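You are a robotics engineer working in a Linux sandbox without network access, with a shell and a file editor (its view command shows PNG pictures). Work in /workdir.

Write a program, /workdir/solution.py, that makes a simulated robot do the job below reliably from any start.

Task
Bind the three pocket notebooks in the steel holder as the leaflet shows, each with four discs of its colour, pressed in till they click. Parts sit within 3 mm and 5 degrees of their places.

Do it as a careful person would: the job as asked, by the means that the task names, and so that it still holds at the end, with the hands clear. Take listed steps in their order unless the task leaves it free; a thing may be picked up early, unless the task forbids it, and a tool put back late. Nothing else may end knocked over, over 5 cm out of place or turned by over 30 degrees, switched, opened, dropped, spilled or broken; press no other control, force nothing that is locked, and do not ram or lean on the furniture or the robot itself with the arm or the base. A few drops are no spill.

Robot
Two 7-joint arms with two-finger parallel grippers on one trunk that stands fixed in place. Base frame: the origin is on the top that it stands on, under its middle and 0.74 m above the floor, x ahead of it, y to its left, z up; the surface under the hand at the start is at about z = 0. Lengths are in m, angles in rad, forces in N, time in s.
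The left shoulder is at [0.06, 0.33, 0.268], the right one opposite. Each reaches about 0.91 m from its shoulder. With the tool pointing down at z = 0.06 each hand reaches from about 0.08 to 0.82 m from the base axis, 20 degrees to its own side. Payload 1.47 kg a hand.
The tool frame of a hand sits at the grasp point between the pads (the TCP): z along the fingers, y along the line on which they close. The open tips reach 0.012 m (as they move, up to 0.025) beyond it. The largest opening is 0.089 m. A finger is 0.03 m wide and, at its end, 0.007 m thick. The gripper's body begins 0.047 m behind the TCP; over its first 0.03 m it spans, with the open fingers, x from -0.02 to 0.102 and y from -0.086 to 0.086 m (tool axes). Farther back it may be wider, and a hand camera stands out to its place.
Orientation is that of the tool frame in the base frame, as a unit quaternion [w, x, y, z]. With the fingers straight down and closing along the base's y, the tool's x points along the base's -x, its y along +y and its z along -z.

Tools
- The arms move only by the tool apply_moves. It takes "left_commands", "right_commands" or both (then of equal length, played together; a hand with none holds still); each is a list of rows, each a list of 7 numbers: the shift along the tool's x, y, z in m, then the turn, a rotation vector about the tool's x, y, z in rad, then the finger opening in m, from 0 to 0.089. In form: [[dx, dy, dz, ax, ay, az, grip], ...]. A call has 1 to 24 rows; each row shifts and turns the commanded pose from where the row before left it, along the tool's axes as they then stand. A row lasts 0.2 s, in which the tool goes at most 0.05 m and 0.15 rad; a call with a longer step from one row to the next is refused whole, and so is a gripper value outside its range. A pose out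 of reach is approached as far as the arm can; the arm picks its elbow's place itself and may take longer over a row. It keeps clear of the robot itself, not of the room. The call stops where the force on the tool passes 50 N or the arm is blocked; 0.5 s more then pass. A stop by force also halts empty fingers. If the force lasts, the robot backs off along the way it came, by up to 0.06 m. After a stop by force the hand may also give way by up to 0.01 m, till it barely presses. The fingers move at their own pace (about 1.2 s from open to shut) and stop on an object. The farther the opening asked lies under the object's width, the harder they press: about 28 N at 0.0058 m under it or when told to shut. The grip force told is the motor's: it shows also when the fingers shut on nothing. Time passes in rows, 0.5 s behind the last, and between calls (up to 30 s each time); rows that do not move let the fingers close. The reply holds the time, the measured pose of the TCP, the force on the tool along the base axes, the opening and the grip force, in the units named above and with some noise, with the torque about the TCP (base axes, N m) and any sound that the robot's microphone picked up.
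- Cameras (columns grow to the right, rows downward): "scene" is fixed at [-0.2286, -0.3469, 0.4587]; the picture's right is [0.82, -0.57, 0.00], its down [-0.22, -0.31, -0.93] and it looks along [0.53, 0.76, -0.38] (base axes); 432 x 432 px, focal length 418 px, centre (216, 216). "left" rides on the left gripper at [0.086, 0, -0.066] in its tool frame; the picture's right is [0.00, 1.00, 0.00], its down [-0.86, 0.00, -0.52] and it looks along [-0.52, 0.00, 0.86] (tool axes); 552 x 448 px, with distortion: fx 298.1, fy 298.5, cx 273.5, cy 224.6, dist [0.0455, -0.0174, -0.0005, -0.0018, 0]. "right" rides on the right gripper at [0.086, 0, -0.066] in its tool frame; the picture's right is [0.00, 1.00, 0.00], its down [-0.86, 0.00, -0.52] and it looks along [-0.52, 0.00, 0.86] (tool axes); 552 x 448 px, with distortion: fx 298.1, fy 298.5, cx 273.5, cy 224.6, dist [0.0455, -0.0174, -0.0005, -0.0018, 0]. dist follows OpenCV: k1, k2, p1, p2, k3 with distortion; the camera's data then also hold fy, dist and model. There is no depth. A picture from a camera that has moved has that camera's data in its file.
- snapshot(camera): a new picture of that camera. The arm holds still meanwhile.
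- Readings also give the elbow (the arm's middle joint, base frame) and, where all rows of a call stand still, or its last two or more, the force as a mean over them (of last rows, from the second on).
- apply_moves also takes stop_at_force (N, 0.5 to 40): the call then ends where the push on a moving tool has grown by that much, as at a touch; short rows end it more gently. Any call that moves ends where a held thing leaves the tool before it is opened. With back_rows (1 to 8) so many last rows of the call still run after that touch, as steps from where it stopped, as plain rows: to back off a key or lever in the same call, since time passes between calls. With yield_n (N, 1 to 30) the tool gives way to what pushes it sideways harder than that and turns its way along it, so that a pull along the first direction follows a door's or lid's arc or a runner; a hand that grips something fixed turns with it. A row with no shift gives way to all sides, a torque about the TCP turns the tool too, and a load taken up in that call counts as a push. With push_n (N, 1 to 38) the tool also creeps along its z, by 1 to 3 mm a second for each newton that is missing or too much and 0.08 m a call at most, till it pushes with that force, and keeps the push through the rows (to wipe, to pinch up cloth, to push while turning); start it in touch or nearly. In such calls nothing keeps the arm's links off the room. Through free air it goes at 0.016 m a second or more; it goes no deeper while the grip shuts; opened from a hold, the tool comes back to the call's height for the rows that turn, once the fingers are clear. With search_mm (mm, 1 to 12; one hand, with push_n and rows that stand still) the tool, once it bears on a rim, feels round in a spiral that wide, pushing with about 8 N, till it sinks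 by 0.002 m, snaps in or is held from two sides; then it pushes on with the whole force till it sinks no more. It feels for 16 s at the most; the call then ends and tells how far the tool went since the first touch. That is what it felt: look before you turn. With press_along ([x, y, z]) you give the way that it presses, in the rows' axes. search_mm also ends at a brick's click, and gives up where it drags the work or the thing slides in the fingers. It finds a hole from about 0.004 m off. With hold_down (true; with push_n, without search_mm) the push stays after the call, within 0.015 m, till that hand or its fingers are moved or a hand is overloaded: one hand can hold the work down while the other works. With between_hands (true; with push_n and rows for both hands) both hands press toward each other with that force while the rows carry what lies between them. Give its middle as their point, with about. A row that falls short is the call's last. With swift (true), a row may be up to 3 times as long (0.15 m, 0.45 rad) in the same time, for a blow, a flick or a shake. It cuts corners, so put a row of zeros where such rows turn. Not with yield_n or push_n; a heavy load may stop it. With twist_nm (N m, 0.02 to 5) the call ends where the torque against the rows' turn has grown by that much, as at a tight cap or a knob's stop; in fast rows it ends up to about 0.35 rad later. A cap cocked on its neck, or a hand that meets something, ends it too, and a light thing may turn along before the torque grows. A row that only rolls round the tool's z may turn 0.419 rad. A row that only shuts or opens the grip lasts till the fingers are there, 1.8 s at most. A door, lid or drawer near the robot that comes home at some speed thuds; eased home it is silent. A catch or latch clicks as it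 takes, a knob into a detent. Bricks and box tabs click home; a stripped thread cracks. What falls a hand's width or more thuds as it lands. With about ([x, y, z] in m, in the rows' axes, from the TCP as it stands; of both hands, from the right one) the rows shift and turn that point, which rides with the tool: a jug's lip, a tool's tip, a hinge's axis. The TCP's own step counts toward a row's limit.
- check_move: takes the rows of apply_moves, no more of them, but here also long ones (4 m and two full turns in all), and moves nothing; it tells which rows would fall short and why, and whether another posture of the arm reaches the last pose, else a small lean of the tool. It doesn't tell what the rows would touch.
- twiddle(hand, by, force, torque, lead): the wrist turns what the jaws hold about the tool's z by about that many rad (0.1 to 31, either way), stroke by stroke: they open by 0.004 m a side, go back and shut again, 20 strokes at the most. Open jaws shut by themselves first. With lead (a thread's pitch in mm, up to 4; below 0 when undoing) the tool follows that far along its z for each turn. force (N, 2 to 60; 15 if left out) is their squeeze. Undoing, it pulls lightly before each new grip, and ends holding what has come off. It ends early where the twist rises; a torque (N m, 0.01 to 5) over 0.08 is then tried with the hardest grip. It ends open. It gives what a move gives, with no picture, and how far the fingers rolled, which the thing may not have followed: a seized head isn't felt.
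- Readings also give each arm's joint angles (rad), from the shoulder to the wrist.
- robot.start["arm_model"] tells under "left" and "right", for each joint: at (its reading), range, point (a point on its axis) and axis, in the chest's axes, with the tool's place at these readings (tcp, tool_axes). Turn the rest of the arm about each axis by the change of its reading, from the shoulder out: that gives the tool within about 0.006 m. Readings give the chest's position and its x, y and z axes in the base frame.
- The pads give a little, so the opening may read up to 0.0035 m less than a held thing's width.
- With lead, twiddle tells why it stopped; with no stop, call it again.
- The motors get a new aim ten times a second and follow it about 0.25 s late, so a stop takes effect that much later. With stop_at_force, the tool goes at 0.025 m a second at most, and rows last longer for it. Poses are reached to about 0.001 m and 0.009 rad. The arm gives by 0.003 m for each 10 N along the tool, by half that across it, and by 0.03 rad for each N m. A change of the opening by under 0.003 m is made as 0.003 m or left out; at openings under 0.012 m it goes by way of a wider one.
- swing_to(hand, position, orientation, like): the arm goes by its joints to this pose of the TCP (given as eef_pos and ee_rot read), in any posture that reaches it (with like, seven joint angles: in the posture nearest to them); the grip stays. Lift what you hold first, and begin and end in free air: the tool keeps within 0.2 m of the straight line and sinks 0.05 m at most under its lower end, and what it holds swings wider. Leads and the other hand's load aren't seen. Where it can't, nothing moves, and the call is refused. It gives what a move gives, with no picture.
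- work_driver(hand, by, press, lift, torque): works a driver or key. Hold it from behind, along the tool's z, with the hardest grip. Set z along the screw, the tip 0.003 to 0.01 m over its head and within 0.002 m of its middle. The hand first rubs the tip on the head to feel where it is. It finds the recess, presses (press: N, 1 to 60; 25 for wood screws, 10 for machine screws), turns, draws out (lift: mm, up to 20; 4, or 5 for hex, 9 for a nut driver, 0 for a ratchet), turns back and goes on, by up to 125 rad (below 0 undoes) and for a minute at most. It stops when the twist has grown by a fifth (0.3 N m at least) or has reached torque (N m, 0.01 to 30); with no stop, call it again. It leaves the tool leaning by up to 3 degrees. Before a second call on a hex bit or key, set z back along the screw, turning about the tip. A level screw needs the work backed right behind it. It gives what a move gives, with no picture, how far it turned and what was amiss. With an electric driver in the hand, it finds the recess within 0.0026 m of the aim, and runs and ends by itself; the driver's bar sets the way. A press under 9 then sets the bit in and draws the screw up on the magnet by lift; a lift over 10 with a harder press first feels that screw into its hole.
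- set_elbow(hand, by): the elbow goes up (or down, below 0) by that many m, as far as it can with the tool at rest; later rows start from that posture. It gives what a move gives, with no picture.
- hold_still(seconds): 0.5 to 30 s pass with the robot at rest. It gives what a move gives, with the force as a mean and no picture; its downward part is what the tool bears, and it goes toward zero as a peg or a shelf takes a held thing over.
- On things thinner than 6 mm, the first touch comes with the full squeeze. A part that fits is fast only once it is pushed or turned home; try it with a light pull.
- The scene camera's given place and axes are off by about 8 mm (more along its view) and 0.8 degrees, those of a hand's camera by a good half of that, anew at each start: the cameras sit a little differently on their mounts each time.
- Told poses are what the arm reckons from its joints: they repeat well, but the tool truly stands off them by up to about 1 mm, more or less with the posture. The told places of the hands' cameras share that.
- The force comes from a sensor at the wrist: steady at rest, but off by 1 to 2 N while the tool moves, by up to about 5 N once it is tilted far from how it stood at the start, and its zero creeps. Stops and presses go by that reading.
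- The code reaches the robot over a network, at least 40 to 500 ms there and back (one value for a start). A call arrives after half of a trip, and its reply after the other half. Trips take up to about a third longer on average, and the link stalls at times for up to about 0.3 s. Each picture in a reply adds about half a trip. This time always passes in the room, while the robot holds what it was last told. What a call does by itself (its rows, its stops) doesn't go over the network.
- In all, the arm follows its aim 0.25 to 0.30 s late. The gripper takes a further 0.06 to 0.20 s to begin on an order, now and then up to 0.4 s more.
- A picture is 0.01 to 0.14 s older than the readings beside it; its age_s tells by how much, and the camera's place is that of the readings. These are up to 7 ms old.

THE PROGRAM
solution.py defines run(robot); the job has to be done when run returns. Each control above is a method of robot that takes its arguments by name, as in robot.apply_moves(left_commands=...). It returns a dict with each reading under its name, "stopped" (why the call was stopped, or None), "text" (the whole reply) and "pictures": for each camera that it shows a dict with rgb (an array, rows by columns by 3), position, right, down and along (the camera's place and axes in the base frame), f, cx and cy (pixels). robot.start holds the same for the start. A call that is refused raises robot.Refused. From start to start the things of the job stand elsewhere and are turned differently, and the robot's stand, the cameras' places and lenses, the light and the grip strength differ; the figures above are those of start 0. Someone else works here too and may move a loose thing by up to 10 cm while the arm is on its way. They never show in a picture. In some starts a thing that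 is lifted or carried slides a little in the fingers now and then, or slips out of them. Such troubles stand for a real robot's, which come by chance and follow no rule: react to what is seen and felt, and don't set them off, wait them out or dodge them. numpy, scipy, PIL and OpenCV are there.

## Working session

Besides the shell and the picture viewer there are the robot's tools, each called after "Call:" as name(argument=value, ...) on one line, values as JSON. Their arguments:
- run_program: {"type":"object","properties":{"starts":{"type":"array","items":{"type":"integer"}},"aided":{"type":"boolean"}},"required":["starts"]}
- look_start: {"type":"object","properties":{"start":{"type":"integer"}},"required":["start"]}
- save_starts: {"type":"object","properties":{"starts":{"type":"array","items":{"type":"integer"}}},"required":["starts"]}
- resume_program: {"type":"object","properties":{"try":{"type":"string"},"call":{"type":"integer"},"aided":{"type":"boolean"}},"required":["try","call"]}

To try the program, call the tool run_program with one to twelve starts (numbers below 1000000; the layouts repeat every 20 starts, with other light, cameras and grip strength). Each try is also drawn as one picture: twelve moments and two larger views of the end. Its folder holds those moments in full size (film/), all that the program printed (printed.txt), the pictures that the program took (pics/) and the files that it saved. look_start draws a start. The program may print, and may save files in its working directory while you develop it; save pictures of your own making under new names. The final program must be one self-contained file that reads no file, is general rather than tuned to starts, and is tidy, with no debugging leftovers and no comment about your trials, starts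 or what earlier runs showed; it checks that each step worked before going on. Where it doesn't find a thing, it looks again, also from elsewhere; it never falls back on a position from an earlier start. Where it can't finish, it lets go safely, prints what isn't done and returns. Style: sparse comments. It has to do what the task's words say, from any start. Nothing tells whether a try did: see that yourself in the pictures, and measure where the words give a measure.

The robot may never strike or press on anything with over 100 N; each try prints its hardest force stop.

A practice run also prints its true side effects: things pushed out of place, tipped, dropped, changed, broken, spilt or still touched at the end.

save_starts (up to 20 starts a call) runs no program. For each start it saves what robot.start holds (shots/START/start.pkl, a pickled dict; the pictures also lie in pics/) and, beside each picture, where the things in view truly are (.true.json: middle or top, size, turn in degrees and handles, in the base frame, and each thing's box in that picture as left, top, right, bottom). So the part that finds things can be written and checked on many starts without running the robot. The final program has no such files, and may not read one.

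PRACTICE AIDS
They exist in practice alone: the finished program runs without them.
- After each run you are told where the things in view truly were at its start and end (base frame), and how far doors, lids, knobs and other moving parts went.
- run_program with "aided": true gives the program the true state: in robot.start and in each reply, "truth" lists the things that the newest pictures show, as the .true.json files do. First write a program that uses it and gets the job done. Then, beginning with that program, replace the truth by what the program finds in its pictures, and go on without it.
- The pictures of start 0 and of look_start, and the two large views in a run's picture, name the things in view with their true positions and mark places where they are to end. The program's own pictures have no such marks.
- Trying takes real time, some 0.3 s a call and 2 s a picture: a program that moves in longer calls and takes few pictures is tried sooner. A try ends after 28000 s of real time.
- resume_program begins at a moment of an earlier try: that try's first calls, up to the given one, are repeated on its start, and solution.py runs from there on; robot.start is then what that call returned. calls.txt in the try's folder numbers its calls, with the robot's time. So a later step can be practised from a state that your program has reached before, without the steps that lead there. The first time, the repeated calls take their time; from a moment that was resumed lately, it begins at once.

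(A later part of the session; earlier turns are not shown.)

```bash
cd /workdir/dev && ls -la && cat mk.sh && wc -l p*.py
```

```text
total 284
drwxr-xr-x 3 agent agent  4096 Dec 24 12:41 .
drwxr-xr-x 8 agent agent  4096 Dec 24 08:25 ..
-rw-r--r-- 1 agent agent   370 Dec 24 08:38 F.pkl
-rw-r--r-- 1 agent agent  1001 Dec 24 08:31 G6.pkl
-rw-r--r-- 1 agent agent  1001 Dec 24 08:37 G6lin.pkl
-rw-r--r-- 1 agent agent  1904 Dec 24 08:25 base.py
-rw-r--r-- 1 agent agent  1692 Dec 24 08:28 cam.py
-rw-r--r-- 1 agent agent   228 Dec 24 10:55 ed.py
-rw-r--r-- 1 agent agent  3478 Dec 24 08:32 fing.py
-rw-r--r-- 1 agent agent  3486 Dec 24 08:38 finglin.py
-rw-r--r-- 1 agent agent  4922 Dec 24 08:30 geo.py
-rw-r--r-- 1 agent agent  4940 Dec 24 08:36 geolin.py
-rw-r--r-- 1 agent agent  1414 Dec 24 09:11 lay.py
-rw-r--r-- 1 agent agent  4033 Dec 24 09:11 layouts.pkl
-rwxr-xr-x 1 agent agent   300 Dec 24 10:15 mk.sh
-rw-r--r-- 1 agent agent  1065 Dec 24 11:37 mkset.py
-rw-r--r-- 1 agent agent   804 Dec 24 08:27 mont.py
-rw-r--r-- 1 agent agent  2405 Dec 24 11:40 off.py
drwxr-xr-x 2 agent agent  4096 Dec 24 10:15 old
-rw-r--r-- 1 agent agent  2142 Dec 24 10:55 p0_head.py
-rw-r--r-- 1 agent agent  4607 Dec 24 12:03 p1_kin.py
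-rw-r--r-- 1 agent agent  8961 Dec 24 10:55 p2_arm.py
-rw-r--r-- 1 agent agent 21622 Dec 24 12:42 p3_vis.py
-rw-r--r-- 1 agent agent 11845 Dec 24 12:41 p4_table.py
-rw-r--r-- 1 agent agent 21715 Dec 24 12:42 p5_job.py
-rw-r--r-- 1 agent agent   483 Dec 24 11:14 pic.py
-rw-r--r-- 1 agent agent  2688 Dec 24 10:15 rec.py
-rw-r--r-- 1 agent agent  1257 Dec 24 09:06 t1.py
-rw-r--r-- 1 agent agent  3776 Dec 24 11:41 t10.py
-rw-r--r-- 1 agent agent   474 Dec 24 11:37 t11.py
-rw-r--r-- 1 agent agent  2584 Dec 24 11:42 t12.py
-rw-r--r-- 1 agent agent   686 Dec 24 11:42 t13.py
-rw-r--r-- 1 agent agent   711 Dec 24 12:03 t14.py
-rw-r--r-- 1 agent agent   627 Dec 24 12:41 t15.py
-rw-r--r-- 1 agent agent   802 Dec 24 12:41 t16.py
-rw-r--r-- 1 agent agent   904 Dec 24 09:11 t2.py
-rw-r--r-- 1 agent agent  1242 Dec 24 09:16 t3.py
-rw-r--r-- 1 agent agent  2259 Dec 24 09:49 t4.py
-rw-r--r-- 1 agent agent   409 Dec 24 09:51 t5.py
-rw-r--r-- 1 agent agent   957 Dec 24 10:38 t6.py
-rw-r--r-- 1 agent agent   895 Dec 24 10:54 t7.py
-rw-r--r-- 1 agent agent   926 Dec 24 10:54 t8.py
-rw-r--r-- 1 agent agent  1462 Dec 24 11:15 t9.py
-rw-r--r-- 1 agent agent   834 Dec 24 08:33 t_kin.py
-rw-r--r-- 1 agent agent  1285 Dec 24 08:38 t_vis.py
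-rw-r--r-- 1 agent agent   463 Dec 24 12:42 x_books.py
-rw-r--r-- 1 agent agent  1498 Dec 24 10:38 x_drop.py
-rw-r--r-- 1 agent agent  1272 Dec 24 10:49 x_dropb.py
-rw-r--r-- 1 agent agent   524 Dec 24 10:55 x_fetch.py
-rw-r--r-- 1 agent agent  1598 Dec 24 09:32 x_probe.py
-rw-r--r-- 1 agent agent   578 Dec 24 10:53 x_side.py
-rw-r--r-- 1 agent agent   928 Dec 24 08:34 x_survey.py
-rw-r--r-- 1 agent agent   840 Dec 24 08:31 zoom.py
#!/bin/bash
# mk.sh [extra.py] -> dev build; mk.sh rel -> clean build
cd /workdir/dev
if [ "$1" = rel ]; then cat p[0-9]_*.py | grep -v '  #dev$' | sed 's/#rel //' > ../solution.py
else cat p[0-9]_*.py "$@" rec.py > ../solution.py; fi
python3 -c "import ast;ast.parse(open('../solution.py').read())"
   93 p0_head.py
   88 p1_kin.py
  200 p2_arm.py
  413 p3_vis.py
  243 p4_table.py
  405 p5_job.py
    6 pic.py
 1448 total
```

```bash
cd /workdir/dev && cat p0_head.py p1_kin.py p2_arm.py
```

```text
"""Stands three notebooks in the steel holder and presses four discs of its colour into each."""
import itertools
from collections import namedtuple
from contextlib import suppress

import cv2
import numpy as np
from scipy import ndimage
from scipy.optimize import least_squares, linear_sum_assignment
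from scipy.spatial.transform import Rotation

HANDS = ('left', 'right')
COLOURS = ('red', 'yellow', 'blue')
X, Y, Z = np.eye(3)


class Trouble(Exception):
    """A step did not work."""


class NoWay(Trouble):
    """The arm cannot get there."""


# ---------------------------------------------------------------- frames

def frame(position=(0, 0, 0), rotation=np.eye(3)):
    T = np.eye(4)
    T[:3, :3], T[:3, 3] = rotation, position
    return T


def turn(axis, angle):
    angle = np.asarray(angle, float)
    i, j = (axis + 1) % 3, (axis + 2) % 3
    R = np.zeros(angle.shape + (3, 3))
    R[..., axis, axis] = 1
    R[..., i, i] = R[..., j, j] = np.cos(angle)
    R[..., j, i] = np.sin(angle)
    R[..., i, j] = -R[..., j, i]
    return R


def shift(x=0.0, y=0.0, z=0.0):
    return frame((x, y, z))


def spin(axis, angle):
    return frame(rotation=turn(axis, angle))


def nudge(six):
    return frame(six[:3], cv2.Rodrigues(np.array(six[3:6], float))[0])


def inverse(T):
    return frame(-T[:3, :3].T @ T[:3, 3], T[:3, :3].T)


def carry(T, points):
    return np.asarray(points, float) @ T[:3, :3].T + T[:3, 3]


def rotvec(R):
    return Rotation.from_matrix(R[:3, :3]).as_rotvec()


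def length(v):
    return np.linalg.norm(v, axis=-1)


def unit(v):
    return v / np.maximum(length(v), 1e-12)[..., None]


def heading(T):
    return np.arctan2(T[1, 0], T[0, 0])


def box(x, y, z):
    return np.array(list(itertools.product(x, y, z)), float)


def facing(pose, reference):
    """The pose, or its half turn, whichever is turned more like the reference."""
    return pose if pose[:3, 0] @ reference[:3, 0] >= 0 else pose @ spin(2, np.pi)


def downward(yaw, lean=0.0):
    """Tool axes with the fingers down and the camera facing along yaw; lean steepens its view."""
    return turn(2, yaw) @ turn(1, np.pi + lean)


# ---------------------------------------------------------------- kinematics

UPPER_ARM = np.array([0.0525, 0, 0.293])
FOREARM = np.array([-0.0775, 0, 0.3425])
WRIST_TO_TCP = np.array([-0.076, 0, 0.247])
OPEN = 0.089

# Balls (x, y, z, radius) that cover the links, in the axes of shoulder, elbow, wrist and tool.
UPPER_BALLS = np.array([[0, 0, 0, .105], [0, 0, .10, .085], [0, 0, .20, .06]])
FORE_BALLS = np.array([[0, 0, 0, .10], [-.0775, 0, .08, .085], [-.0775, 0, .17, .05], [-.0775, 0, .26, .06]])
WRIST_BALLS = np.array([[0, 0, 0, .075], [-.076, 0, .01, .055], [-.076, 0, .07, .05]])
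TOOL_BALLS = np.array([[0, 0, -.14, .064], [-.008, 0, -.095, .064], [.097, 0, -.083, .03], [.06, 0, -.11, .025],
                       [0, .049, -.035, .034], [0, -.049, -.035, .034]])
RADII = np.concatenate([b[:, 3] for b in (UPPER_BALLS, FORE_BALLS, WRIST_BALLS, TOOL_BALLS)])
TOOL = slice(-len(TOOL_BALLS), None)
POLE = np.array([[-.35 * z, 0, .08 + z, .05] for z in np.arange(0, .7, .06)])


def tip_reach(opening):
    return np.interp(opening, [0, 0.012, 0.03, 0.06, OPEN], [0.0232, 0.0235, 0.0232, 0.0195, 0.0107])


def hand_balls(opening):
    """A closer cover of the hand, for work among the things on the table."""
    tip, y, wide = tip_reach(opening), opening / 2, (-.0145, -.007, 0, .008, .0164)
    finger = np.r_[box(wide, (y, y + .007), tip - np.arange(0, .041, .008)),
                   box((-.008, .008), [y + .014], tip - np.arange(.018, .04, .007)),
                   np.linspace(box(wide, [y + .02], [tip - .04]), box(wide, [.064 + y / 2], [-.05]), 6).reshape(-1, 3)]
    points = np.r_[finger, finger * [1, -1, 1], box(np.linspace(-.025, .102, 9), (-.02, 0, .02), [-.047])]
    return np.r_[np.c_[points, np.zeros(len(points))], TOOL_BALLS[:4] - [0, 0, 0, .005]]


def hands_apart(T, opening, other_T, other_opening):
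    a, b = hand_balls(opening), hand_balls(other_opening)
    return (length(carry(T, a[:, None, :3]) - carry(other_T, b[:, :3])) - a[:, 3:] - b[:, 3]).min()


class Kinematics:
    def __init__(self, model, chest):
        self.shoulder = np.add(model['point'][0], chest)
        self.low, self.high = np.array(model['range']).T
        self.low[2], self.high[2] = -1.8, 1.8
        self.sign = np.ones(7)
        self.sign[::2] = np.sign(model['axis'][0][2])

    def links(self, q):
        q = np.atleast_2d(q) * self.sign
        upper = turn(2, q[:, 0]) @ turn(1, q[:, 1]) @ turn(2, q[:, 2])
        fore = upper @ turn(1, q[:, 3])
        hand = fore @ turn(2, q[:, 4]) @ turn(1, q[:, 5])
        elbow = self.shoulder + upper @ UPPER_ARM
        wrist = elbow + fore @ FOREARM
        return ((self.shoulder[None], upper), (elbow, fore), (wrist, hand),
                (wrist + hand @ WRIST_TO_TCP, hand @ turn(2, q[:, 6] + np.pi)))

    def tool(self, q):
        position, axes = self.links(q)[-1]
        return frame(position[0], axes[0])

    def balls(self, q):
        shapes = (UPPER_BALLS, FORE_BALLS, WRIST_BALLS, TOOL_BALLS)
        return np.concatenate([p[:, None] + shape[:, :3] @ R.transpose(0, 2, 1)
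                               for (p, R), shape in zip(self.links(q), shapes)], axis=1)

    def postures(self, T):
        """Closed-form joint angles for a tool pose, sampled over the last joint."""
        seen = T[:3, :3].T @ (T[:3, 3] - self.shoulder)
        steps = np.r_[0.01, 0.02, 0.04, 0.07, np.arange(0.1, 1.6, 0.06)]
        steps = np.r_[0, steps, -steps]
        q7 = np.tile(np.r_[steps, steps + np.pi] - np.arctan2(seen[1], seen[0]), 2)
        branch = np.repeat([1, -1], len(q7) // 2)
        hand = T[:3, :3] @ turn(2, -q7 - np.pi)
        d = (T[:3, 3] - self.shoulder) @ hand - WRIST_TO_TCP
        a, b = length(UPPER_ARM), length(FOREARM)
        bend = ((d ** 2).sum(1) - a * a - b * b) / (2 * a * b)
        q4 = np.arctan2(*UPPER_ARM[::2]) - np.arctan2(*FOREARM[::2]) + np.arccos(bend.clip(-1, 0.9999))
        e = turn(1, -q4) @ UPPER_ARM + FOREARM
        sine = -d[:, 1] / e[:, 0]
        q5 = np.arctan2(sine, branch * np.sqrt((1 - sine ** 2).clip(0)))
        q6 = np.arctan2(e[:, 0] * np.cos(q5), e[:, 2]) - np.arctan2(d[:, 0], d[:, 2])
        R = hand @ turn(1, -q6) @ turn(2, -q5) @ turn(1, -q4)
        q = np.c_[np.arctan2(R[:, 1, 2], R[:, 0, 2]), np.arccos(R[:, 2, 2].clip(-1, 1)),
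                  np.arctan2(R[:, 2, 1], -R[:, 2, 0]), q4, q5, q6, q7][(abs(bend) < 0.995) & (abs(sine) < 1)]
        q = np.r_[q, q * [1, -1, 1, 1, 1, 1, 1] + [np.pi, 0, np.pi, 0, 0, 0, 0]] * self.sign
        q = (q + np.pi) % (2 * np.pi) - np.pi
        return q[((q > self.low + 0.04) & (q < self.high - 0.04)).all(1)]


# ---------------------------------------------------------------- motion

CRUISE = 0.118
NO_LOAD = np.zeros((0, 4))
STILL = [np.zeros(6)]


class Arm:
    def __init__(self, job, name):
        self.job, self.name = job, name
        start = job.robot.start
        self.kin = Kinematics(start['arm_model'][name], start['chest position'])
        self.aim = self.pose
        self.grip = min(self.read('opening'), OPEN)
        self.load, self.source = NO_LOAD, None
        self.mounts, self.shunned = [], []
        self.camera_error = np.zeros(6)
        self.calibrated = False
        self.rest = None
        self.stays = True

    def read(self, key):
        return self.job.state[f'{self.name}_{key}']

    @property
    def pose(self):
        return frame(self.read('eef_pos'), Rotation.from_quat(np.roll(self.read('ee_rot'), -1)).as_matrix())

    @property
    def joints(self):
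        return np.array(self.read('joint angles'))

    @property
    def other(self):
        return next(arm for arm in self.job.arms if arm is not self)

    @property
    def expected(self):
        """The posture that the other arm has to reckon with."""
        return self.joints if self.stays else self.rest

    @property
    def mount(self):
        mean = np.mean(self.mounts, axis=0)
        u, _, v = np.linalg.svd(mean[:3, :3])
        return frame(mean[:3, 3], u @ v)

    def look(self):
        picture = self.job.call('snapshot', camera=self.name)['pictures'][self.name]
        axes = np.array([picture['right'], picture['down'], picture['along']], float).T
        self.mounts.append(inverse(self.pose) @ frame(picture['position'], axes))
        return View(picture, self)

    def clearance(self, q):
        """Least gap, for each posture, to the robot itself, the leaflets and the things on the table."""
        balls = self.kin.balls(q)

        def gap(part, others):
            apart = length(balls[:, part, None] - others[..., :3]) - others[..., 3]
            return apart.min(2) - RADII[part]

        columns = np.array([[*arm.kin.shoulder[:2], z, 0.055] for arm in self.job.arms for z in np.arange(.03, .3, .03)])
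        fixed = np.r_[POLE, np.c_[self.other.kin.balls(self.other.expected)[0], RADII + 0.012]]
        upper = np.concatenate([balls[:, None, :3], np.full((len(balls), 1, 3, 1), 0.055)], axis=3)
        x, y, z = np.moveaxis(balls, 2, 0)
        leaflet = np.maximum(0.89 * (self.job.leaflet_foot(y) + 0.5 * z - x), z - 0.27) - RADII
        return np.c_[gap(TOOL, columns), gap(slice(8, None), upper), gap(slice(1, None), fixed), leaflet,
                     (z - RADII)[:, 1:8] - 0.11, x - RADII + 0.36, self.job.leaflet_foot(y) + 0.28 - x - RADII,
                     self.job.room[1] - y - RADII, y - RADII - self.job.room[0],
                     0.12 * (3.7 - np.atleast_2d(q) @ [0, 0, 0, 1, 0, -1, 0])].min(1)

    def strain(self, q):
        margin = np.minimum(q - self.kin.low, self.kin.high - q)
        margin[:, 3] = 2 * np.minimum(margin[:, 3], (q[:, 3] - 0.5) / 2)
        swivel = self.kin.links(q)[1][1][:, 2, 1]
        gap = self.clearance(q)
        cost = 20 * ((0.35 - margin).clip(0) ** 2).sum(1) + 1.5 * swivel ** 2 + 2 * (1 - gap / 0.03).clip(0) ** 2
        cost += 0.1 * q[:, 2] ** 2 + (abs(q[:, [0, 1, 4]]) - 1.4).clip(0).sum(1)
        cost += sum(6 * (1 - abs(q - refused).max(1) / 0.6).clip(0) for refused in self.shunned)
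        return np.where(gap > 0, cost, np.inf)

    def plan(self, poses, near=None):
        """Cost and postures for going straight through nearby poses."""
        total, paths = None, None
        for T in poses:
            q = self.kin.postures(T)
            cost = self.strain(q) / len(poses) if len(q) else np.zeros(0)
            q, cost = q[np.isfinite(cost)], cost[np.isfinite(cost)]
            if not len(q):
                return np.inf, None
            if total is None:
                total, paths = cost + (0 if near is None else 0.06 * length(q - near)), q[:, None]
                continue
            step = abs(paths[:, None, -1] - q).max(2)
            table = total[:, None] + np.where(step < 0.9, step ** 2, np.inf)
            total = table.min(0) + cost
            paths = np.concatenate([paths[table.argmin(0)], q[:, None]], axis=1)
        return total.min(), paths[total.argmin()]

    def commands(self, rows):
        return {f'{self.name}_commands': [[*map(float, row), float(self.grip)] for row in rows]}

    def rows_to(self, T, step):
        change = inverse(self.aim) @ T
        twist = rotvec(change)
        n = int(max(length(change[:3, 3]) / step, length(twist) / 0.1)) + 1
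        return [np.r_[change[:3, 3] @ cv2.Rodrigues(twist * i / n)[0], twist] / n for i in range(n)]

    def note(self, reply, T):
        """Keeps track of the commanded pose and of the load; tells whether the move ran to its end."""
        short = length(self.pose[:3, 3] - T[:3, 3]) > 0.004 + 0.001 * length(self.read('force'))
        self.aim = self.pose if reply['stopped'] or short else T
        if len(self.load) and self.read('opening') < 0.0025:
            self.load, self.job.lost_at = NO_LOAD, self.pose[:2, 3]
            raise Trouble(f'the {self.name} hand lost its part')
        return not (reply['stopped'] or short)

    def line(self, T, step=0.025, settle=0, **guards):
        rows = self.rows_to(T, step) + STILL * settle
        for i in range(0, len(rows), 24):
            reply = self.job.call('apply_moves', **self.commands(rows[i:i + 24]), **guards)
            if reply['stopped']:
                break
        return self.note(reply, T)

    def go(self, T, step=0.025, settle=0, **guards):
        if not self.line(T, step, settle, **guards):
            raise Trouble(f'the {self.name} hand was held up: {self.job.state["stopped"]}')

    def reaches(self, T):
        return 'short' not in self.job.call('check_move', **self.commands(self.rows_to(T, 0.02)))['text']

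        if opening != self.grip:
            self.grip, self.load = opening, NO_LOAD
            self.line(self.aim, settle=1)
        return self.read('opening')

    def lowest(self, q):
        position, axes = self.kin.links(q)[-1]
        balls = np.r_[hand_balls(self.read('opening')), self.load]
        return position[:, 2] + (axes[:, 2] @ balls[:, :3].T - balls[:, 3]).min(1)

    def passable(self, a, b, floor):
        q = np.linspace(a, b, int(abs(b - a).max() / 0.06) + 3)
        gaps = self.clearance(q)
        return gaps.min() >= min(0.01, gaps[0] - 0.002, gaps[-1] - 0.002) and self.lowest(q).min() > floor

    def route(self, goal, direct):
        start, random = self.joints, self.job.random
        floor = min(CRUISE - 0.01, self.lowest(np.array([start, goal])).min() - 0.003)
        if direct and self.passable(start, goal, floor):
            return [goal]
        for spread in np.repeat([0.08, 0.15, 0.25, 0.4, 0.5], 60):
            stages = np.linspace(start, goal, random.integers(3, 6))
            stages[1:-1] += random.normal(0, spread, 7)
            stages[1:-1] = stages[1:-1].clip(self.kin.low + 0.1, self.kin.high - 0.1)
            if all(self.passable(a, b, floor) for a, b in zip(stages, stages[1:])):
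                return stages[1:]
        raise NoWay(f'the {self.name} arm finds no clear way')

    def swing(self, q, splits=3):
        path = self.kin.links(np.linspace(self.joints, q, 11))[-1][0]
        astray = length(path - np.linspace(path[0], path[-1], 11)).max() > 0.15
        if splits and (astray or path[:, 2].min() < min(path[0, 2], path[-1, 2]) - 0.035):
            return self.swing((self.joints + q) / 2, splits - 1) and self.swing(q, splits - 1)
        T = self.kin.tool(q)
        reply = self.job.call('swing_to', hand=self.name, position=T[:3, 3].tolist(), like=q.tolist(),
                              orientation=np.roll(Rotation.from_matrix(T[:3, :3]).as_quat(), 1).tolist())
        if not self.note(reply, T) and reply['stopped']:
            raise Trouble(reply['stopped'])
        return abs(self.joints - q).max() < 0.3

    def rise(self):
        missing = CRUISE - self.lowest(self.joints)[0]
        if missing > 0.004:
            self.line(shift(z=missing) @ self.aim)

    def park(self):
        if length(self.pose[:3, 3] - self.kin.tool(self.rest)[:3, 3]) > 0.01:
            stays, self.other.stays = self.other.stays, True
            try:
                self.travel(self.rest)
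            finally:
                self.other.stays = stays

    def travel(self, goal):
        if not self.other.stays:
            self.other.park()
        self.rise()
        for attempt in range(3):
            try:
                all(self.swing(q) for q in self.route(goal, direct=not attempt))
            except self.job.robot.Refused:
                continue
            if abs(self.aim - self.kin.tool(goal)).max() < 0.01:
                return
        raise NoWay(f'the {self.name} arm is refused its way')
```

```bash
cd /workdir/dev && cat p3_vis.py
```

```text
# ---------------------------------------------------------------- shapes of the parts
# A notebook's frame: middle of its punched edge, x across the covers, y along the edge, z up.
# A disc's frame: its middle, y along its axle.

BOOK_HALF, BOOK_HEIGHT = np.array([0.0055, 0.0525]), 0.074
BOOK_CORNERS = box(*np.outer(BOOK_HALF, (-1, 1)), (0, -BOOK_HEIGHT))
SLOTS = 0.0254 * np.array([-1.5, -0.5, 0.5, 1.5])
RACKED_TOP, HELD_TOP = 0.086, 0.082
DISC_RADIUS, DISC_HALF, DISC_SEATED = 0.014, 0.0025, 0.0055
DISC_CORNERS = box(*np.outer([DISC_RADIUS, DISC_HALF, DISC_RADIUS], (-1, 1)))
DISC_CROWN = np.array([[0, 0, .011], [.005, 0, .009], [-.005, 0, .009], [0, 0, .006]])
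TRAY_HALF, TRAY_TOP, TRAY_RAILS = np.array([0.088, 0.075]), 0.012, 0.019
TRAY_SEATS = np.array([(0.062 * i, 0.038 * j, 0.026) for i in (-1, 0, 1) for j in (-1.5, -0.5, 0.5, 1.5)])
POCKETS = dict(zip(COLOURS, (-0.065, 0.0, 0.065)))
PLATE_HALF, PLATE_TOP, RIM_TOP = np.array([0.095, 0.077]), 0.0085, 0.038


def outline(points, tangents, normals):
    return np.stack(np.broadcast_arrays(points, tangents, normals), axis=1).astype(float)


def segment(a, b, normal, count):
    return outline(np.linspace(a, b, count), unit(np.subtract(b, a)), normal)


def rectangle(middle, half_x, half_y, along_x, along_y):
    sides = []
    for s in (-1, 1):
        for across, along, half, count in ((X * s * half_x, Y, half_y, along_y), (Y * s * half_y, X, half_x, along_x)):
            reach = along * half * (1 - 1 / (count + 0.5))
            sides.append(segment(middle + across - reach, middle + across + reach, unit(across), count))
    return np.concatenate(sides)


def ring(count):
    angle = np.arange(count) * 2 * np.pi / count
    return np.c_[np.cos(angle), np.sin(angle), np.zeros(count)]


def dots(colour):
    return np.concatenate([outline([POCKETS[colour], y, PLATE_TOP] + 0.006 * ring(12), np.cross(Z, ring(12)), ring(12))
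                           for y in (-0.068, 0.068)])


RIMS = np.concatenate([shape for x in POCKETS.values() for s in (-1, 1) for shape in (
    rectangle(np.array([x + s * 0.00968, 0, RIM_TOP]), 0.0012, 0.058, 0, 10),
    rectangle(np.array([x, s * 0.0569, RIM_TOP]), 0.005, 0.0012, 4, 0))])
HOLDER_EDGES = [(RIMS, 'white')] + [(dots(colour), colour) for colour in COLOURS]
PAGE_BLOCKS = np.r_[-BOOK_HALF[1], (SLOTS[:, None] + [-0.0018, 0.0018]).ravel(), BOOK_HALF[1]].reshape(-1, 2)
PAGES = np.concatenate([rectangle(Y * (a + b) / 2, 0.0048, (b - a) / 2, 3, 4) for a, b in PAGE_BLOCKS])
BOOK_EDGES = [(PAGES, 'white')]


def finger_edges(opening):
    tip, sides = tip_reach(opening), []
    for s in (-1, 1):
        def at(x, y, z):
            return np.array([x, s * (opening / 2 + y), tip - z])
        sides += [segment(at(.01625, .00695, .006), at(.01625, .00695, .016), s * Y, 5),
                  segment(at(.0083, .0139, .021), at(.0083, .0139, .036), s * Y, 6),
                  segment(at(-.0144, 0, .007), at(-.0144, 0, .032), -s * Y, 8),
                  segment(at(-.01, 0, 0), at(.01, 0, 0), -s * Y, 6),
                  segment(at(.01625, .0035, .0012), at(.01625, .0055, .0012), Z, 4)]
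    return np.concatenate(sides)


def disc_edges(eye):
    """The silhouette of a disc's rounded rim, seen from a point in its frame."""
    ray = unit(-eye)
    wide = unit(np.cross(ray, Y) + 1e-6 * X)
    narrow = np.cross(ray, wide)
    squash = max(abs(ray[1]), 0.02)
    flat = np.r_[ring(24) * [squash, 1, 0], ring(14)]
    normals = unit(flat[:, :1] * wide + flat[:, 1:2] * narrow)
    points = (DISC_RADIUS - DISC_HALF) * unit(normals * [1, 0, 1]) + DISC_HALF * normals
    return outline(points, np.cross(ray, normals), normals)


# ---------------------------------------------------------------- vision

class View:
    def __init__(self, picture, arm):
        self.arm, self.opening = arm, arm.read('opening')
        axes = np.array([picture['right'], picture['down'], picture['along']], float).T
        self.told = frame(picture['position'], Rotation.from_matrix(axes).as_matrix())
        self.lens = np.array([[picture['f'], 0, picture['cx']], [0, picture.get('fy', picture['f']), picture['cy']],
                              [0, 0, 1.0]])
        self.distortion = np.array(picture.get('dist', np.zeros(5)), float)
        rgb = np.asarray(picture['rgb'], np.float32)
        r, g, b = np.moveaxis((rgb / 255) ** 2.2, 2, 0)
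        self.light = {'white': np.minimum(np.minimum(r, g), b), 'dark': -(r + g + b) / 3, 'wood': r - g,
                      'red': r - 1.8 * g, 'yellow': g - 2 * b, 'blue': (b - r).clip(0)}
        r, g, b = np.moveaxis(cv2.GaussianBlur(rgb, (0, 0), 0.6), 2, 0)
        top, low = np.maximum(np.maximum(r, g), b) + 12, np.minimum(np.minimum(r, g), b)

        def ramp(value, start, full):
            return ((value / top - start) / (full - start)).clip(0, 1)

        self.kinds = {'red': ramp(np.minimum(r - 1.6 * g + 0.6 * b, r - b), 0.22, 0.42),
                      'yellow': ramp(np.minimum(2 * g - r - b, r - b), 0.2, 0.36),
                      'blue': ramp(np.minimum(b - g, b - 1.5 * r + 0.3 * g), 0.15, 0.3),
                      'wood': ramp(np.minimum(3 * (r - g) + 20, r - b), 0.08, 0.25),
                      'grey': ramp(np.maximum(2.5 * (g - (r + b) / 2), 0.7 * abs(r - b)), 0.26, 0.14),
                      'pale': np.log(low + 25)}
        self.tints = {'red': 3.3 * (r - 1.6 * g + 0.6 * b) / (top + 25), 'blue': 2.7 * (b - np.maximum(r, g)) / (top + 25),
                      'yellow': 5 * np.minimum(2 * g - r - b, 0.6 * (r - b)) / (top + 25)}
        self.kinds['vivid'] = sum(self.kinds[colour] for colour in COLOURS)
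        self.hidden = []
        self.hide()

    @property
    def camera(self):
        return self.told @ nudge(self.arm.camera_error)

    @property
    def tool(self):
        return self.told @ inverse(self.arm.mount)

    def pixels(self, points):
        x, y = np.moveaxis(points[..., :2] / points[..., 2:].clip(1e-3), -1, 0).clip(-1.3, 1.3)
        k1, k2, p1, p2, k3 = self.distortion
        r = x * x + y * y
        gain = 1 + r * (k1 + r * (k2 + r * k3))
        bent = np.stack([x * gain + 2 * p1 * x * y + p2 * (r + 2 * x * x),
                         y * gain + 2 * p2 * x * y + p1 * (r + 2 * y * y)], axis=-1)
        return bent * np.diag(self.lens)[:2] + self.lens[:2, 2]

    def project(self, points):
        return self.pixels(carry(inverse(self.camera), points))

    def on_plane(self, pixels, z):
        flat = cv2.undistortPoints(np.array(pixels, float).reshape(-1, 1, 2), self.lens, self.distortion)[:, 0]
        camera = self.camera
        rays = np.c_[flat, np.ones(len(flat))] @ camera[:3, :3].T
        return camera[:3, 3] + rays * (z - camera[2, 3]) / np.minimum(rays[:, 2:], -1e-3)

    def hide(self, things=()):
        """Masks what the fingers cover, and the things whose corners are given."""
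        self.hidden += things
        to_camera = inverse(self.arm.mount @ nudge(self.arm.camera_error))
        tip, y = tip_reach(self.opening), self.opening / 2
        finger = [box((-.0145, .0164), (y, y + .007), (tip, tip - .04)),
                  box((-.008, .0085), (y + .002, y + .014), (tip - .016, tip - .05)),
                  np.r_[box((-.016, .016), (y + .002, y + .02), (tip - .04,)),
                        box((-.016, .016), (y + .002, y + .052), (-.05,))],
                  box((-.025, .026), (0, .045), (-.052, -.06))]
        covered = [self.pixels(carry(to_camera, shape * [1, s, 1])) for shape in finger for s in (-1, 1)]
        covered += map(self.project, self.hidden)
        self.free = np.pad(np.ones(np.subtract(self.light['dark'].shape, 6), np.float32), 3)
        for pixels in covered:
            hull = cv2.convexHull(pixels.round().astype(np.int32))
            cv2.fillConvexPoly(self.free, hull, 0)
            cv2.polylines(self.free, [hull], True, 0, 6)

    def sample(self, kind, points):
        """The values of a kind at those of the points that are in sight."""
        pixels = self.project(points)
        return look_up(self.kinds[kind], pixels)[look_up(self.free, pixels) > 0.9]

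    def share(self, kind, points):
        values = self.sample(kind, points)
        return values.mean() if len(values) else np.nan

    def edges(self, to_camera, shape, channel, reach):
        """Where the picture shows each point of an outline, searched across the outline."""
        here, ahead, outside = (self.pixels(carry(to_camera, shape[:, 0] + 1e-4 * step))
                                for step in (0, shape[:, 1], shape[:, 2]))
        along = unit(ahead - here)
        across = along[:, ::-1] * [1, -1]
        across *= np.sign(((outside - here) * across).sum(1))[:, None]
        steps = np.arange(-reach - 3, reach + 3.01, 0.25)
        grid = here[:, None, None] + across[:, None, None] * steps[:, None, None] + \
            along[:, None, None] * np.array([[-1.0], [0], [1]])
        slope = -4 * ndimage.gaussian_filter1d(look_up(self.light[channel], grid).mean(2), 3, order=1)[:, 12:-12]
        level = 0.01 - look_up(self.light['dark'], grid).mean((1, 2))
        steps = steps[12:-12]
        peaks = (slope[:, 1:-1] >= slope[:, :-2]) & (slope[:, 1:-1] > slope[:, 2:])
        best = 1 + (peaks * slope[:, 1:-1] * (1 - 0.5 * (steps[1:-1] / reach) ** 2)).argmax(1)
        a, b, c = (slope[np.arange(len(best)), best + k] for k in (-1, 0, 1))
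        offset = steps[best] + 0.125 * ((a - c) / np.minimum(a - 2 * b + c, -1e-9)).clip(-1, 1)
        sight = look_up(np.ones_like(self.free) if channel == 'dark' else self.free, here) > 0.9
        return here + across * offset[:, None], across, sight & (b >= np.maximum(a, c)) & (b > 0.04 * level), sight


def look_up(image, pixels):
    return ndimage.map_coordinates(image, [pixels[..., 1], pixels[..., 0]], order=1)


def fit(tracks, spread, reaches=(8, 4, 2)):
    """Fits outlines to pictures. A track is (view, outline, channel, function: unknowns -> frame in the camera).

    Gives the unknowns, the share of the points in sight that lie on an edge, and their number."""
    spread = np.array(spread, float)
    x = np.zeros(len(spread))
    for reach in reaches:
        found = [view.edges(place(x * spread), shape, channel, reach) for view, shape, channel, place in tracks]

        def errors(x):
            return np.concatenate([((view.pixels(carry(place(x * spread), shape[ok, 0])) - at[ok]) * across[ok]).sum(1)
                                   for (view, shape, _, place), (at, across, ok, _) in zip(tracks, found)])

        def cost(x):
            e = errors(x) / (0.2 * reach)
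            return np.r_[np.sign(e) * np.sqrt(np.log1p(e * e)), x]

        x = least_squares(cost, x, max_nfev=15, xtol=1e-4, ftol=1e-4).x
    good = (abs(errors(x)) < 1.2).sum()
    return x * spread, good / max(sum(sight.sum() for *_, sight in found), 1), good


def refine(view, pose, shapes, spread, reaches=(8, 4, 2)):
    """Corrects a pose by a shift and turn in its own axes; zeros in spread stay fixed."""
    free = np.eye(6)[np.nonzero(spread)]
    seen = inverse(view.camera) @ pose
    tracks = [(view, shape, channel, lambda x: seen @ nudge(x @ free)) for shape, channel in shapes]
    x, share, count = fit(tracks, free @ spread, reaches)
    return pose @ nudge(x @ free), share if count >= 8 else 0.0


def search(view, pattern, yaws, count, apart=0.03):
    """The best level poses of a pattern of (kind, points, weight) in a picture."""
    cell, pad = 0.0025, 56
    xs, ys = np.arange(0.0, 0.56, cell), view.camera[1, 3] + np.arange(-0.36, 0.36, cell)
    layers = []
    for kind, points, weight in pattern:
        pixels = view.project(np.stack(np.meshgrid(xs, ys, points[0, 2], indexing='ij'), -1)[:, :, 0])
        sight = look_up(view.free, pixels) > 0.9
        values = cv2.GaussianBlur(look_up(view.kinds[kind], pixels), (0, 0), 0.7) * weight
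        unseen = np.percentile(values[sight], 20) if sight.any() else 0
        layers.append(np.pad(np.where(sight, values, unseen), pad, constant_values=unseen) / len(points))
    best, best_yaw = np.full((len(xs), len(ys)), -np.inf, np.float32), np.zeros((len(xs), len(ys)))
    for yaw in yaws:
        score = np.zeros_like(best)
        for layer, (_, points, _) in zip(layers, pattern):
            for i, j, _ in (pad + points @ turn(2, yaw).T / cell).round().astype(int):
                score += layer[i:i + len(xs), j:j + len(ys)]
        best_yaw[score > best] = yaw
        best = np.maximum(best, score)
    for _ in range(count):
        i, j = np.unravel_index(best.argmax(), best.shape)
        best[np.hypot(xs[:, None] - xs[i], ys - ys[j]) < apart] = -np.inf
        yield frame((xs[i], ys[j], 0), turn(2, best_yaw[i, j]))


LEVEL = np.array([0.01, 0.01, 0, 0, 0, 0.1])
HALF_TURN = np.radians(np.arange(-90, 90, 4))


def calibrate(arm, views, holder=None):
    """Finds how the camera truly sits, from the open fingers and, if given, from the holder."""
    mount = arm.mount
    if holder is None:
        shape = finger_edges(views[0].opening)
        steps = np.arange(-0.0105, 0.011, 0.0015)
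        shifts = box(steps, steps, 2 * steps)
        inside, outside = (carry(inverse(mount), shape[:, 0] + s * 0.0012 * shape[:, 2]) - shifts[:, None] for s in (-1, 1))
        contrast = sum((look_up(view.kinds['pale'], view.pixels(outside)) -
                        look_up(view.kinds['pale'], view.pixels(inside))).clip(-0.3, 0.3).mean(1) for view in views)
        arm.camera_error = np.r_[shifts[contrast.argmax()], 0, 0, 0]
    guess = arm.camera_error * [1, 1, 1, 0, 0, 0]
    tracks = [(view, finger_edges(view.opening), 'dark', lambda x: inverse(mount @ nudge(guess + x[:6]))) for view in views]
    if holder is not None:
        tracks += [(view, shape, channel, lambda x, told=view.told:
                    inverse(told @ nudge(guess + x[:6])) @ holder @ shift(*x[6:8]) @ spin(2, x[8]))
                   for view in views for shape, channel in HOLDER_EDGES]
    x, share, _ = fit(tracks, [.005, .005, .008, .004, .004, .004, .01, .01, .05], (8, 5, 3, 2))
    arm.camera_error = guess + x[:6]
    for view in views:
        view.hide()
    return (None if holder is None else holder @ shift(*x[6:8]) @ spin(2, x[8])), share


def find_holder(view):
    pattern = [(colour, box([x], (-0.068, 0.068), [PLATE_TOP]), 0.5) for colour, x in POCKETS.items()]
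    pattern += [('grey', box((-.088, -.04, -.025, .025, .04, .088), np.linspace(-.07, .07, 5), [PLATE_TOP]), 2)]
    found = [refine(view, pose, HOLDER_EDGES, LEVEL, (5, 3, 2))
             for pose in search(view, pattern, np.r_[HALF_TURN, HALF_TURN + np.pi], 3, 0.01)]
    pose, share = max(found, key=lambda f: f[1])
    whole = len(view.sample('grey', carry(pose, RIMS[:, 0]))) / len(RIMS)
    return pose, share * whole


def find_tray(view):
    middle = Z * TRAY_TOP
    pattern = [('wood', rectangle(middle, *(TRAY_HALF - 0.005), 8, 8)[:, 0], 1),
               ('wood', rectangle(middle, *(TRAY_HALF + 0.007), 8, 8)[:, 0], -1),
               ('wood', box((-0.031, 0.031), np.linspace(-0.06, 0.06, 5), [TRAY_TOP]), 0.3),
               ('vivid', TRAY_SEATS + 0.005 * Z, 0.3)]
    shapes = [(rectangle(middle, *TRAY_HALF, 14, 14), 'wood')]
    found = []
    for pose in search(view, pattern, HALF_TURN, 2, 0.08):
        pose, _ = refine(view, pose, shapes, LEVEL, (6, 3))
        score = sum(weight * view.sample(kind, carry(pose, points)).sum() / len(points)
                    for kind, points, weight in pattern[:3])
        found.append((pose, score / 1.3))
    return max(found, key=lambda f: f[1])


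def seat_colours(view, tray):
    """The colours of the discs that stand in the tray, by seat."""
    shares = np.nan_to_num([[view.share(colour, carry(tray, seat + DISC_CROWN)) for colour in COLOURS]
                            for seat in TRAY_SEATS])
    return {i: COLOURS[share.argmax()] for i, share in enumerate(shares) if share.max() > 0.45}


def find_disc(view, pose, colour, reach):
    """The level shift of a pose at which a disc's silhouette best covers its colour, and how well it does."""
    steps = np.linspace(-reach, reach, 49)
    shifts = box(steps, steps, [0]) @ pose[:3, :3]
    shape = disc_edges(carry(inverse(pose), view.camera[:3, 3]))
    pixels = view.project(carry(pose, shifts[:, None, None] + shape[:, 0] + [[[-1e-3]], [[1e-3]]] * shape[:, 2]))
    without_glints = cv2.morphologyEx(view.tints[colour], cv2.MORPH_CLOSE, None, iterations=4)
    inside, outside = np.moveaxis(look_up(without_glints, pixels), 1, 0)
    score = np.tanh(1.5 * (inside - outside)).mean(1)
    weight = np.exp(30 * (score - score.max()))
    return pose @ frame(weight @ shifts / weight.sum()), score.max()


def cover_share(view, book, colour):
    """How much of a notebook's cover has this colour; not a number where the cover is out of sight."""
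    eye = carry(inverse(book), view.camera[:3, 3])
    if abs(unit(eye)[0]) < 0.15:
        return np.nan
    face = box([np.sign(eye[0]) * BOOK_HALF[0]], (-.035, -.022, .022, .035), (-.018, -.026, -.034))
    return view.share(colour, carry(book, face))


def wrong_cover(view, book, colour):
    """Yellow fades in the shade, so it is told by being neither red nor blue."""
    return any(cover_share(view, book, c) < 0.1 if c == colour else cover_share(view, book, c) > 0.6
               for c in ('red', 'blue'))


def find_books(view):
    """The standing notebooks in a picture, the clearest first; one may come more than once."""
    along, top = np.linspace(-0.047, 0.047, 12), [RACKED_TOP]
    pattern = [('pale', box((-0.002, 0.002), along, top), 1),
               ('pale', np.r_[box((-0.009, 0.009), along, top), box([0], (-.06, -.057, .057, .06), top)], -1)]
    found = []
    for pose, y in itertools.product(search(view, pattern, HALF_TURN, 8, 0.04), (0, -.008, .008, -.022, .022)):
        book, share = refine(view, pose @ shift(0, y, RACKED_TOP), BOOK_EDGES, LEVEL, (5, 3, 2))
        found.append((1 - share * len(view.sample('pale', carry(book, PAGES[:, 0]))) / len(PAGES), book))
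    dbg('fits', np.array([1 - m for m, b in cheapest(found) if m < 0.28]).round(2))  #dev
    return [book for misfit, book in cheapest(found) if misfit < 0.2]


def overlap(book, other):
    return (abs(carry(inverse(book), other[:3, 3])) < [0.02, 0.08, 0.03]).all()


def trace_book(view, expected, spread):
    """A notebook's pose from close by. It counts as tilted or raised only where that fits clearly better."""
    reaches = (16, 10, 5, 2)
    plain = refine(view, expected, BOOK_EDGES, spread, reaches)
    if plain[1] > 0.8:
        return plain
    loose = max((refine(view, expected @ shift(y=y) @ spin(0, tilt), BOOK_EDGES, np.maximum(spread, [0, 0, .01, .1, 0, 0]),
                        reaches) for y in (0, -0.008, 0.008) for tilt in (0, -0.15, 0.15)), key=lambda f: f[1])
    dbg('trace', plain[1], loose[1], (inverse(expected) @ loose[0])[:3, 3], rotvec(inverse(expected) @ loose[0]))  #dev
    return loose if loose[1] > plain[1] + 0.2 else plain


def patches(view, colour, size):
    """For each patch of a colour about that wide: its place near the table, and the planes of sight that touch it."""
    tint, least = view.tints[colour], {'red': 0.75, 'yellow': 1.0, 'blue': 0.33}[colour]
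    high, low = cv2.dilate(tint, None, iterations=3), cv2.erode(tint, None, iterations=3)
    over = np.where(high * view.free > least, tint - np.minimum((high + low) / 2, 1.3 * least), -1)
    fine = cv2.resize(over, None, fx=3, fy=3)
    eye = view.camera[:3, 3]
    for contour in cv2.findContours(np.uint8(fine > 0), cv2.RETR_EXTERNAL, cv2.CHAIN_APPROX_SIMPLE)[0]:
        hull = view.on_plane((cv2.convexHull(contour) - 1) / 3, 0.015)
        middle, radius = cv2.minEnclosingCircle(np.float32(hull[:, :2]))
        if 0.7 < 2 * radius / size < 1.35:
            planes = unit(np.cross(hull[(hull @ ring(40).T).argmax(0)] - eye, np.cross(Z, ring(40))))
            yield np.array([*middle, 0.015]), np.c_[planes, planes @ eye]


def fit_patches(planes, place, reach, slack):
    """The pose, z along its upward normal, at which a flat part touches the planes, and the share that it touches.

    reach tells how far the part extends along directions given in its own axes."""
    def errors(x):
        pose, fringe = nudge(x), x[6]
        return (planes[:, :3] @ pose[:3, 3] - planes[:, 3] + reach(planes[:, :3] @ pose[:3, :3])) / slack + fringe

    turns = np.r_[np.outer(np.arange(-2, 2) * np.pi / 4, Z), 1.1 * ring(6)]
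    x = min((least_squares(lambda x: np.r_[2 * errors(x), x[3:5], x[6]], np.r_[place, start, 0], loss='cauchy',
                           x_scale=[1, 1, 1, 50, 50, 50, 1000], max_nfev=60) for start in turns), key=lambda f: f.cost).x
    pose = nudge(x)
    return pose if pose[2, 2] > 0 else pose @ spin(0, np.pi), (abs(errors(x)) < 1).mean() * (-1.1 < x[6] < 2.2)


def disc_reach(directions):
    return (DISC_RADIUS - DISC_HALF) * length(directions[:, :2]) + DISC_HALF



def cover_reach(directions):
    return abs(directions) @ [0.047, 0.037, 0]


def book_under(view, cover, colour):
    """The pose of the notebook under a cover. Its punched edge is the upper one, or else the one with notches."""
    books = [cover @ frame((0, s * BOOK_HEIGHT / 2, -BOOK_HALF[0]), np.c_[Z, s * X, s * Y]) for s in (1, -1)]

    def notched(book):
        shares = [view.share(colour, carry(book, box([BOOK_HALF[0]], SLOTS + y, (-0.004, -0.006))))
                  for y in np.linspace(-0.006, 0.006, 13)]
        return np.nan_to_num(np.ptp(shares))

    dbg('notched', [notched(book) for book in books])  #dev
    return max(books, key=lambda book: book[2, 2] + notched(book))
```

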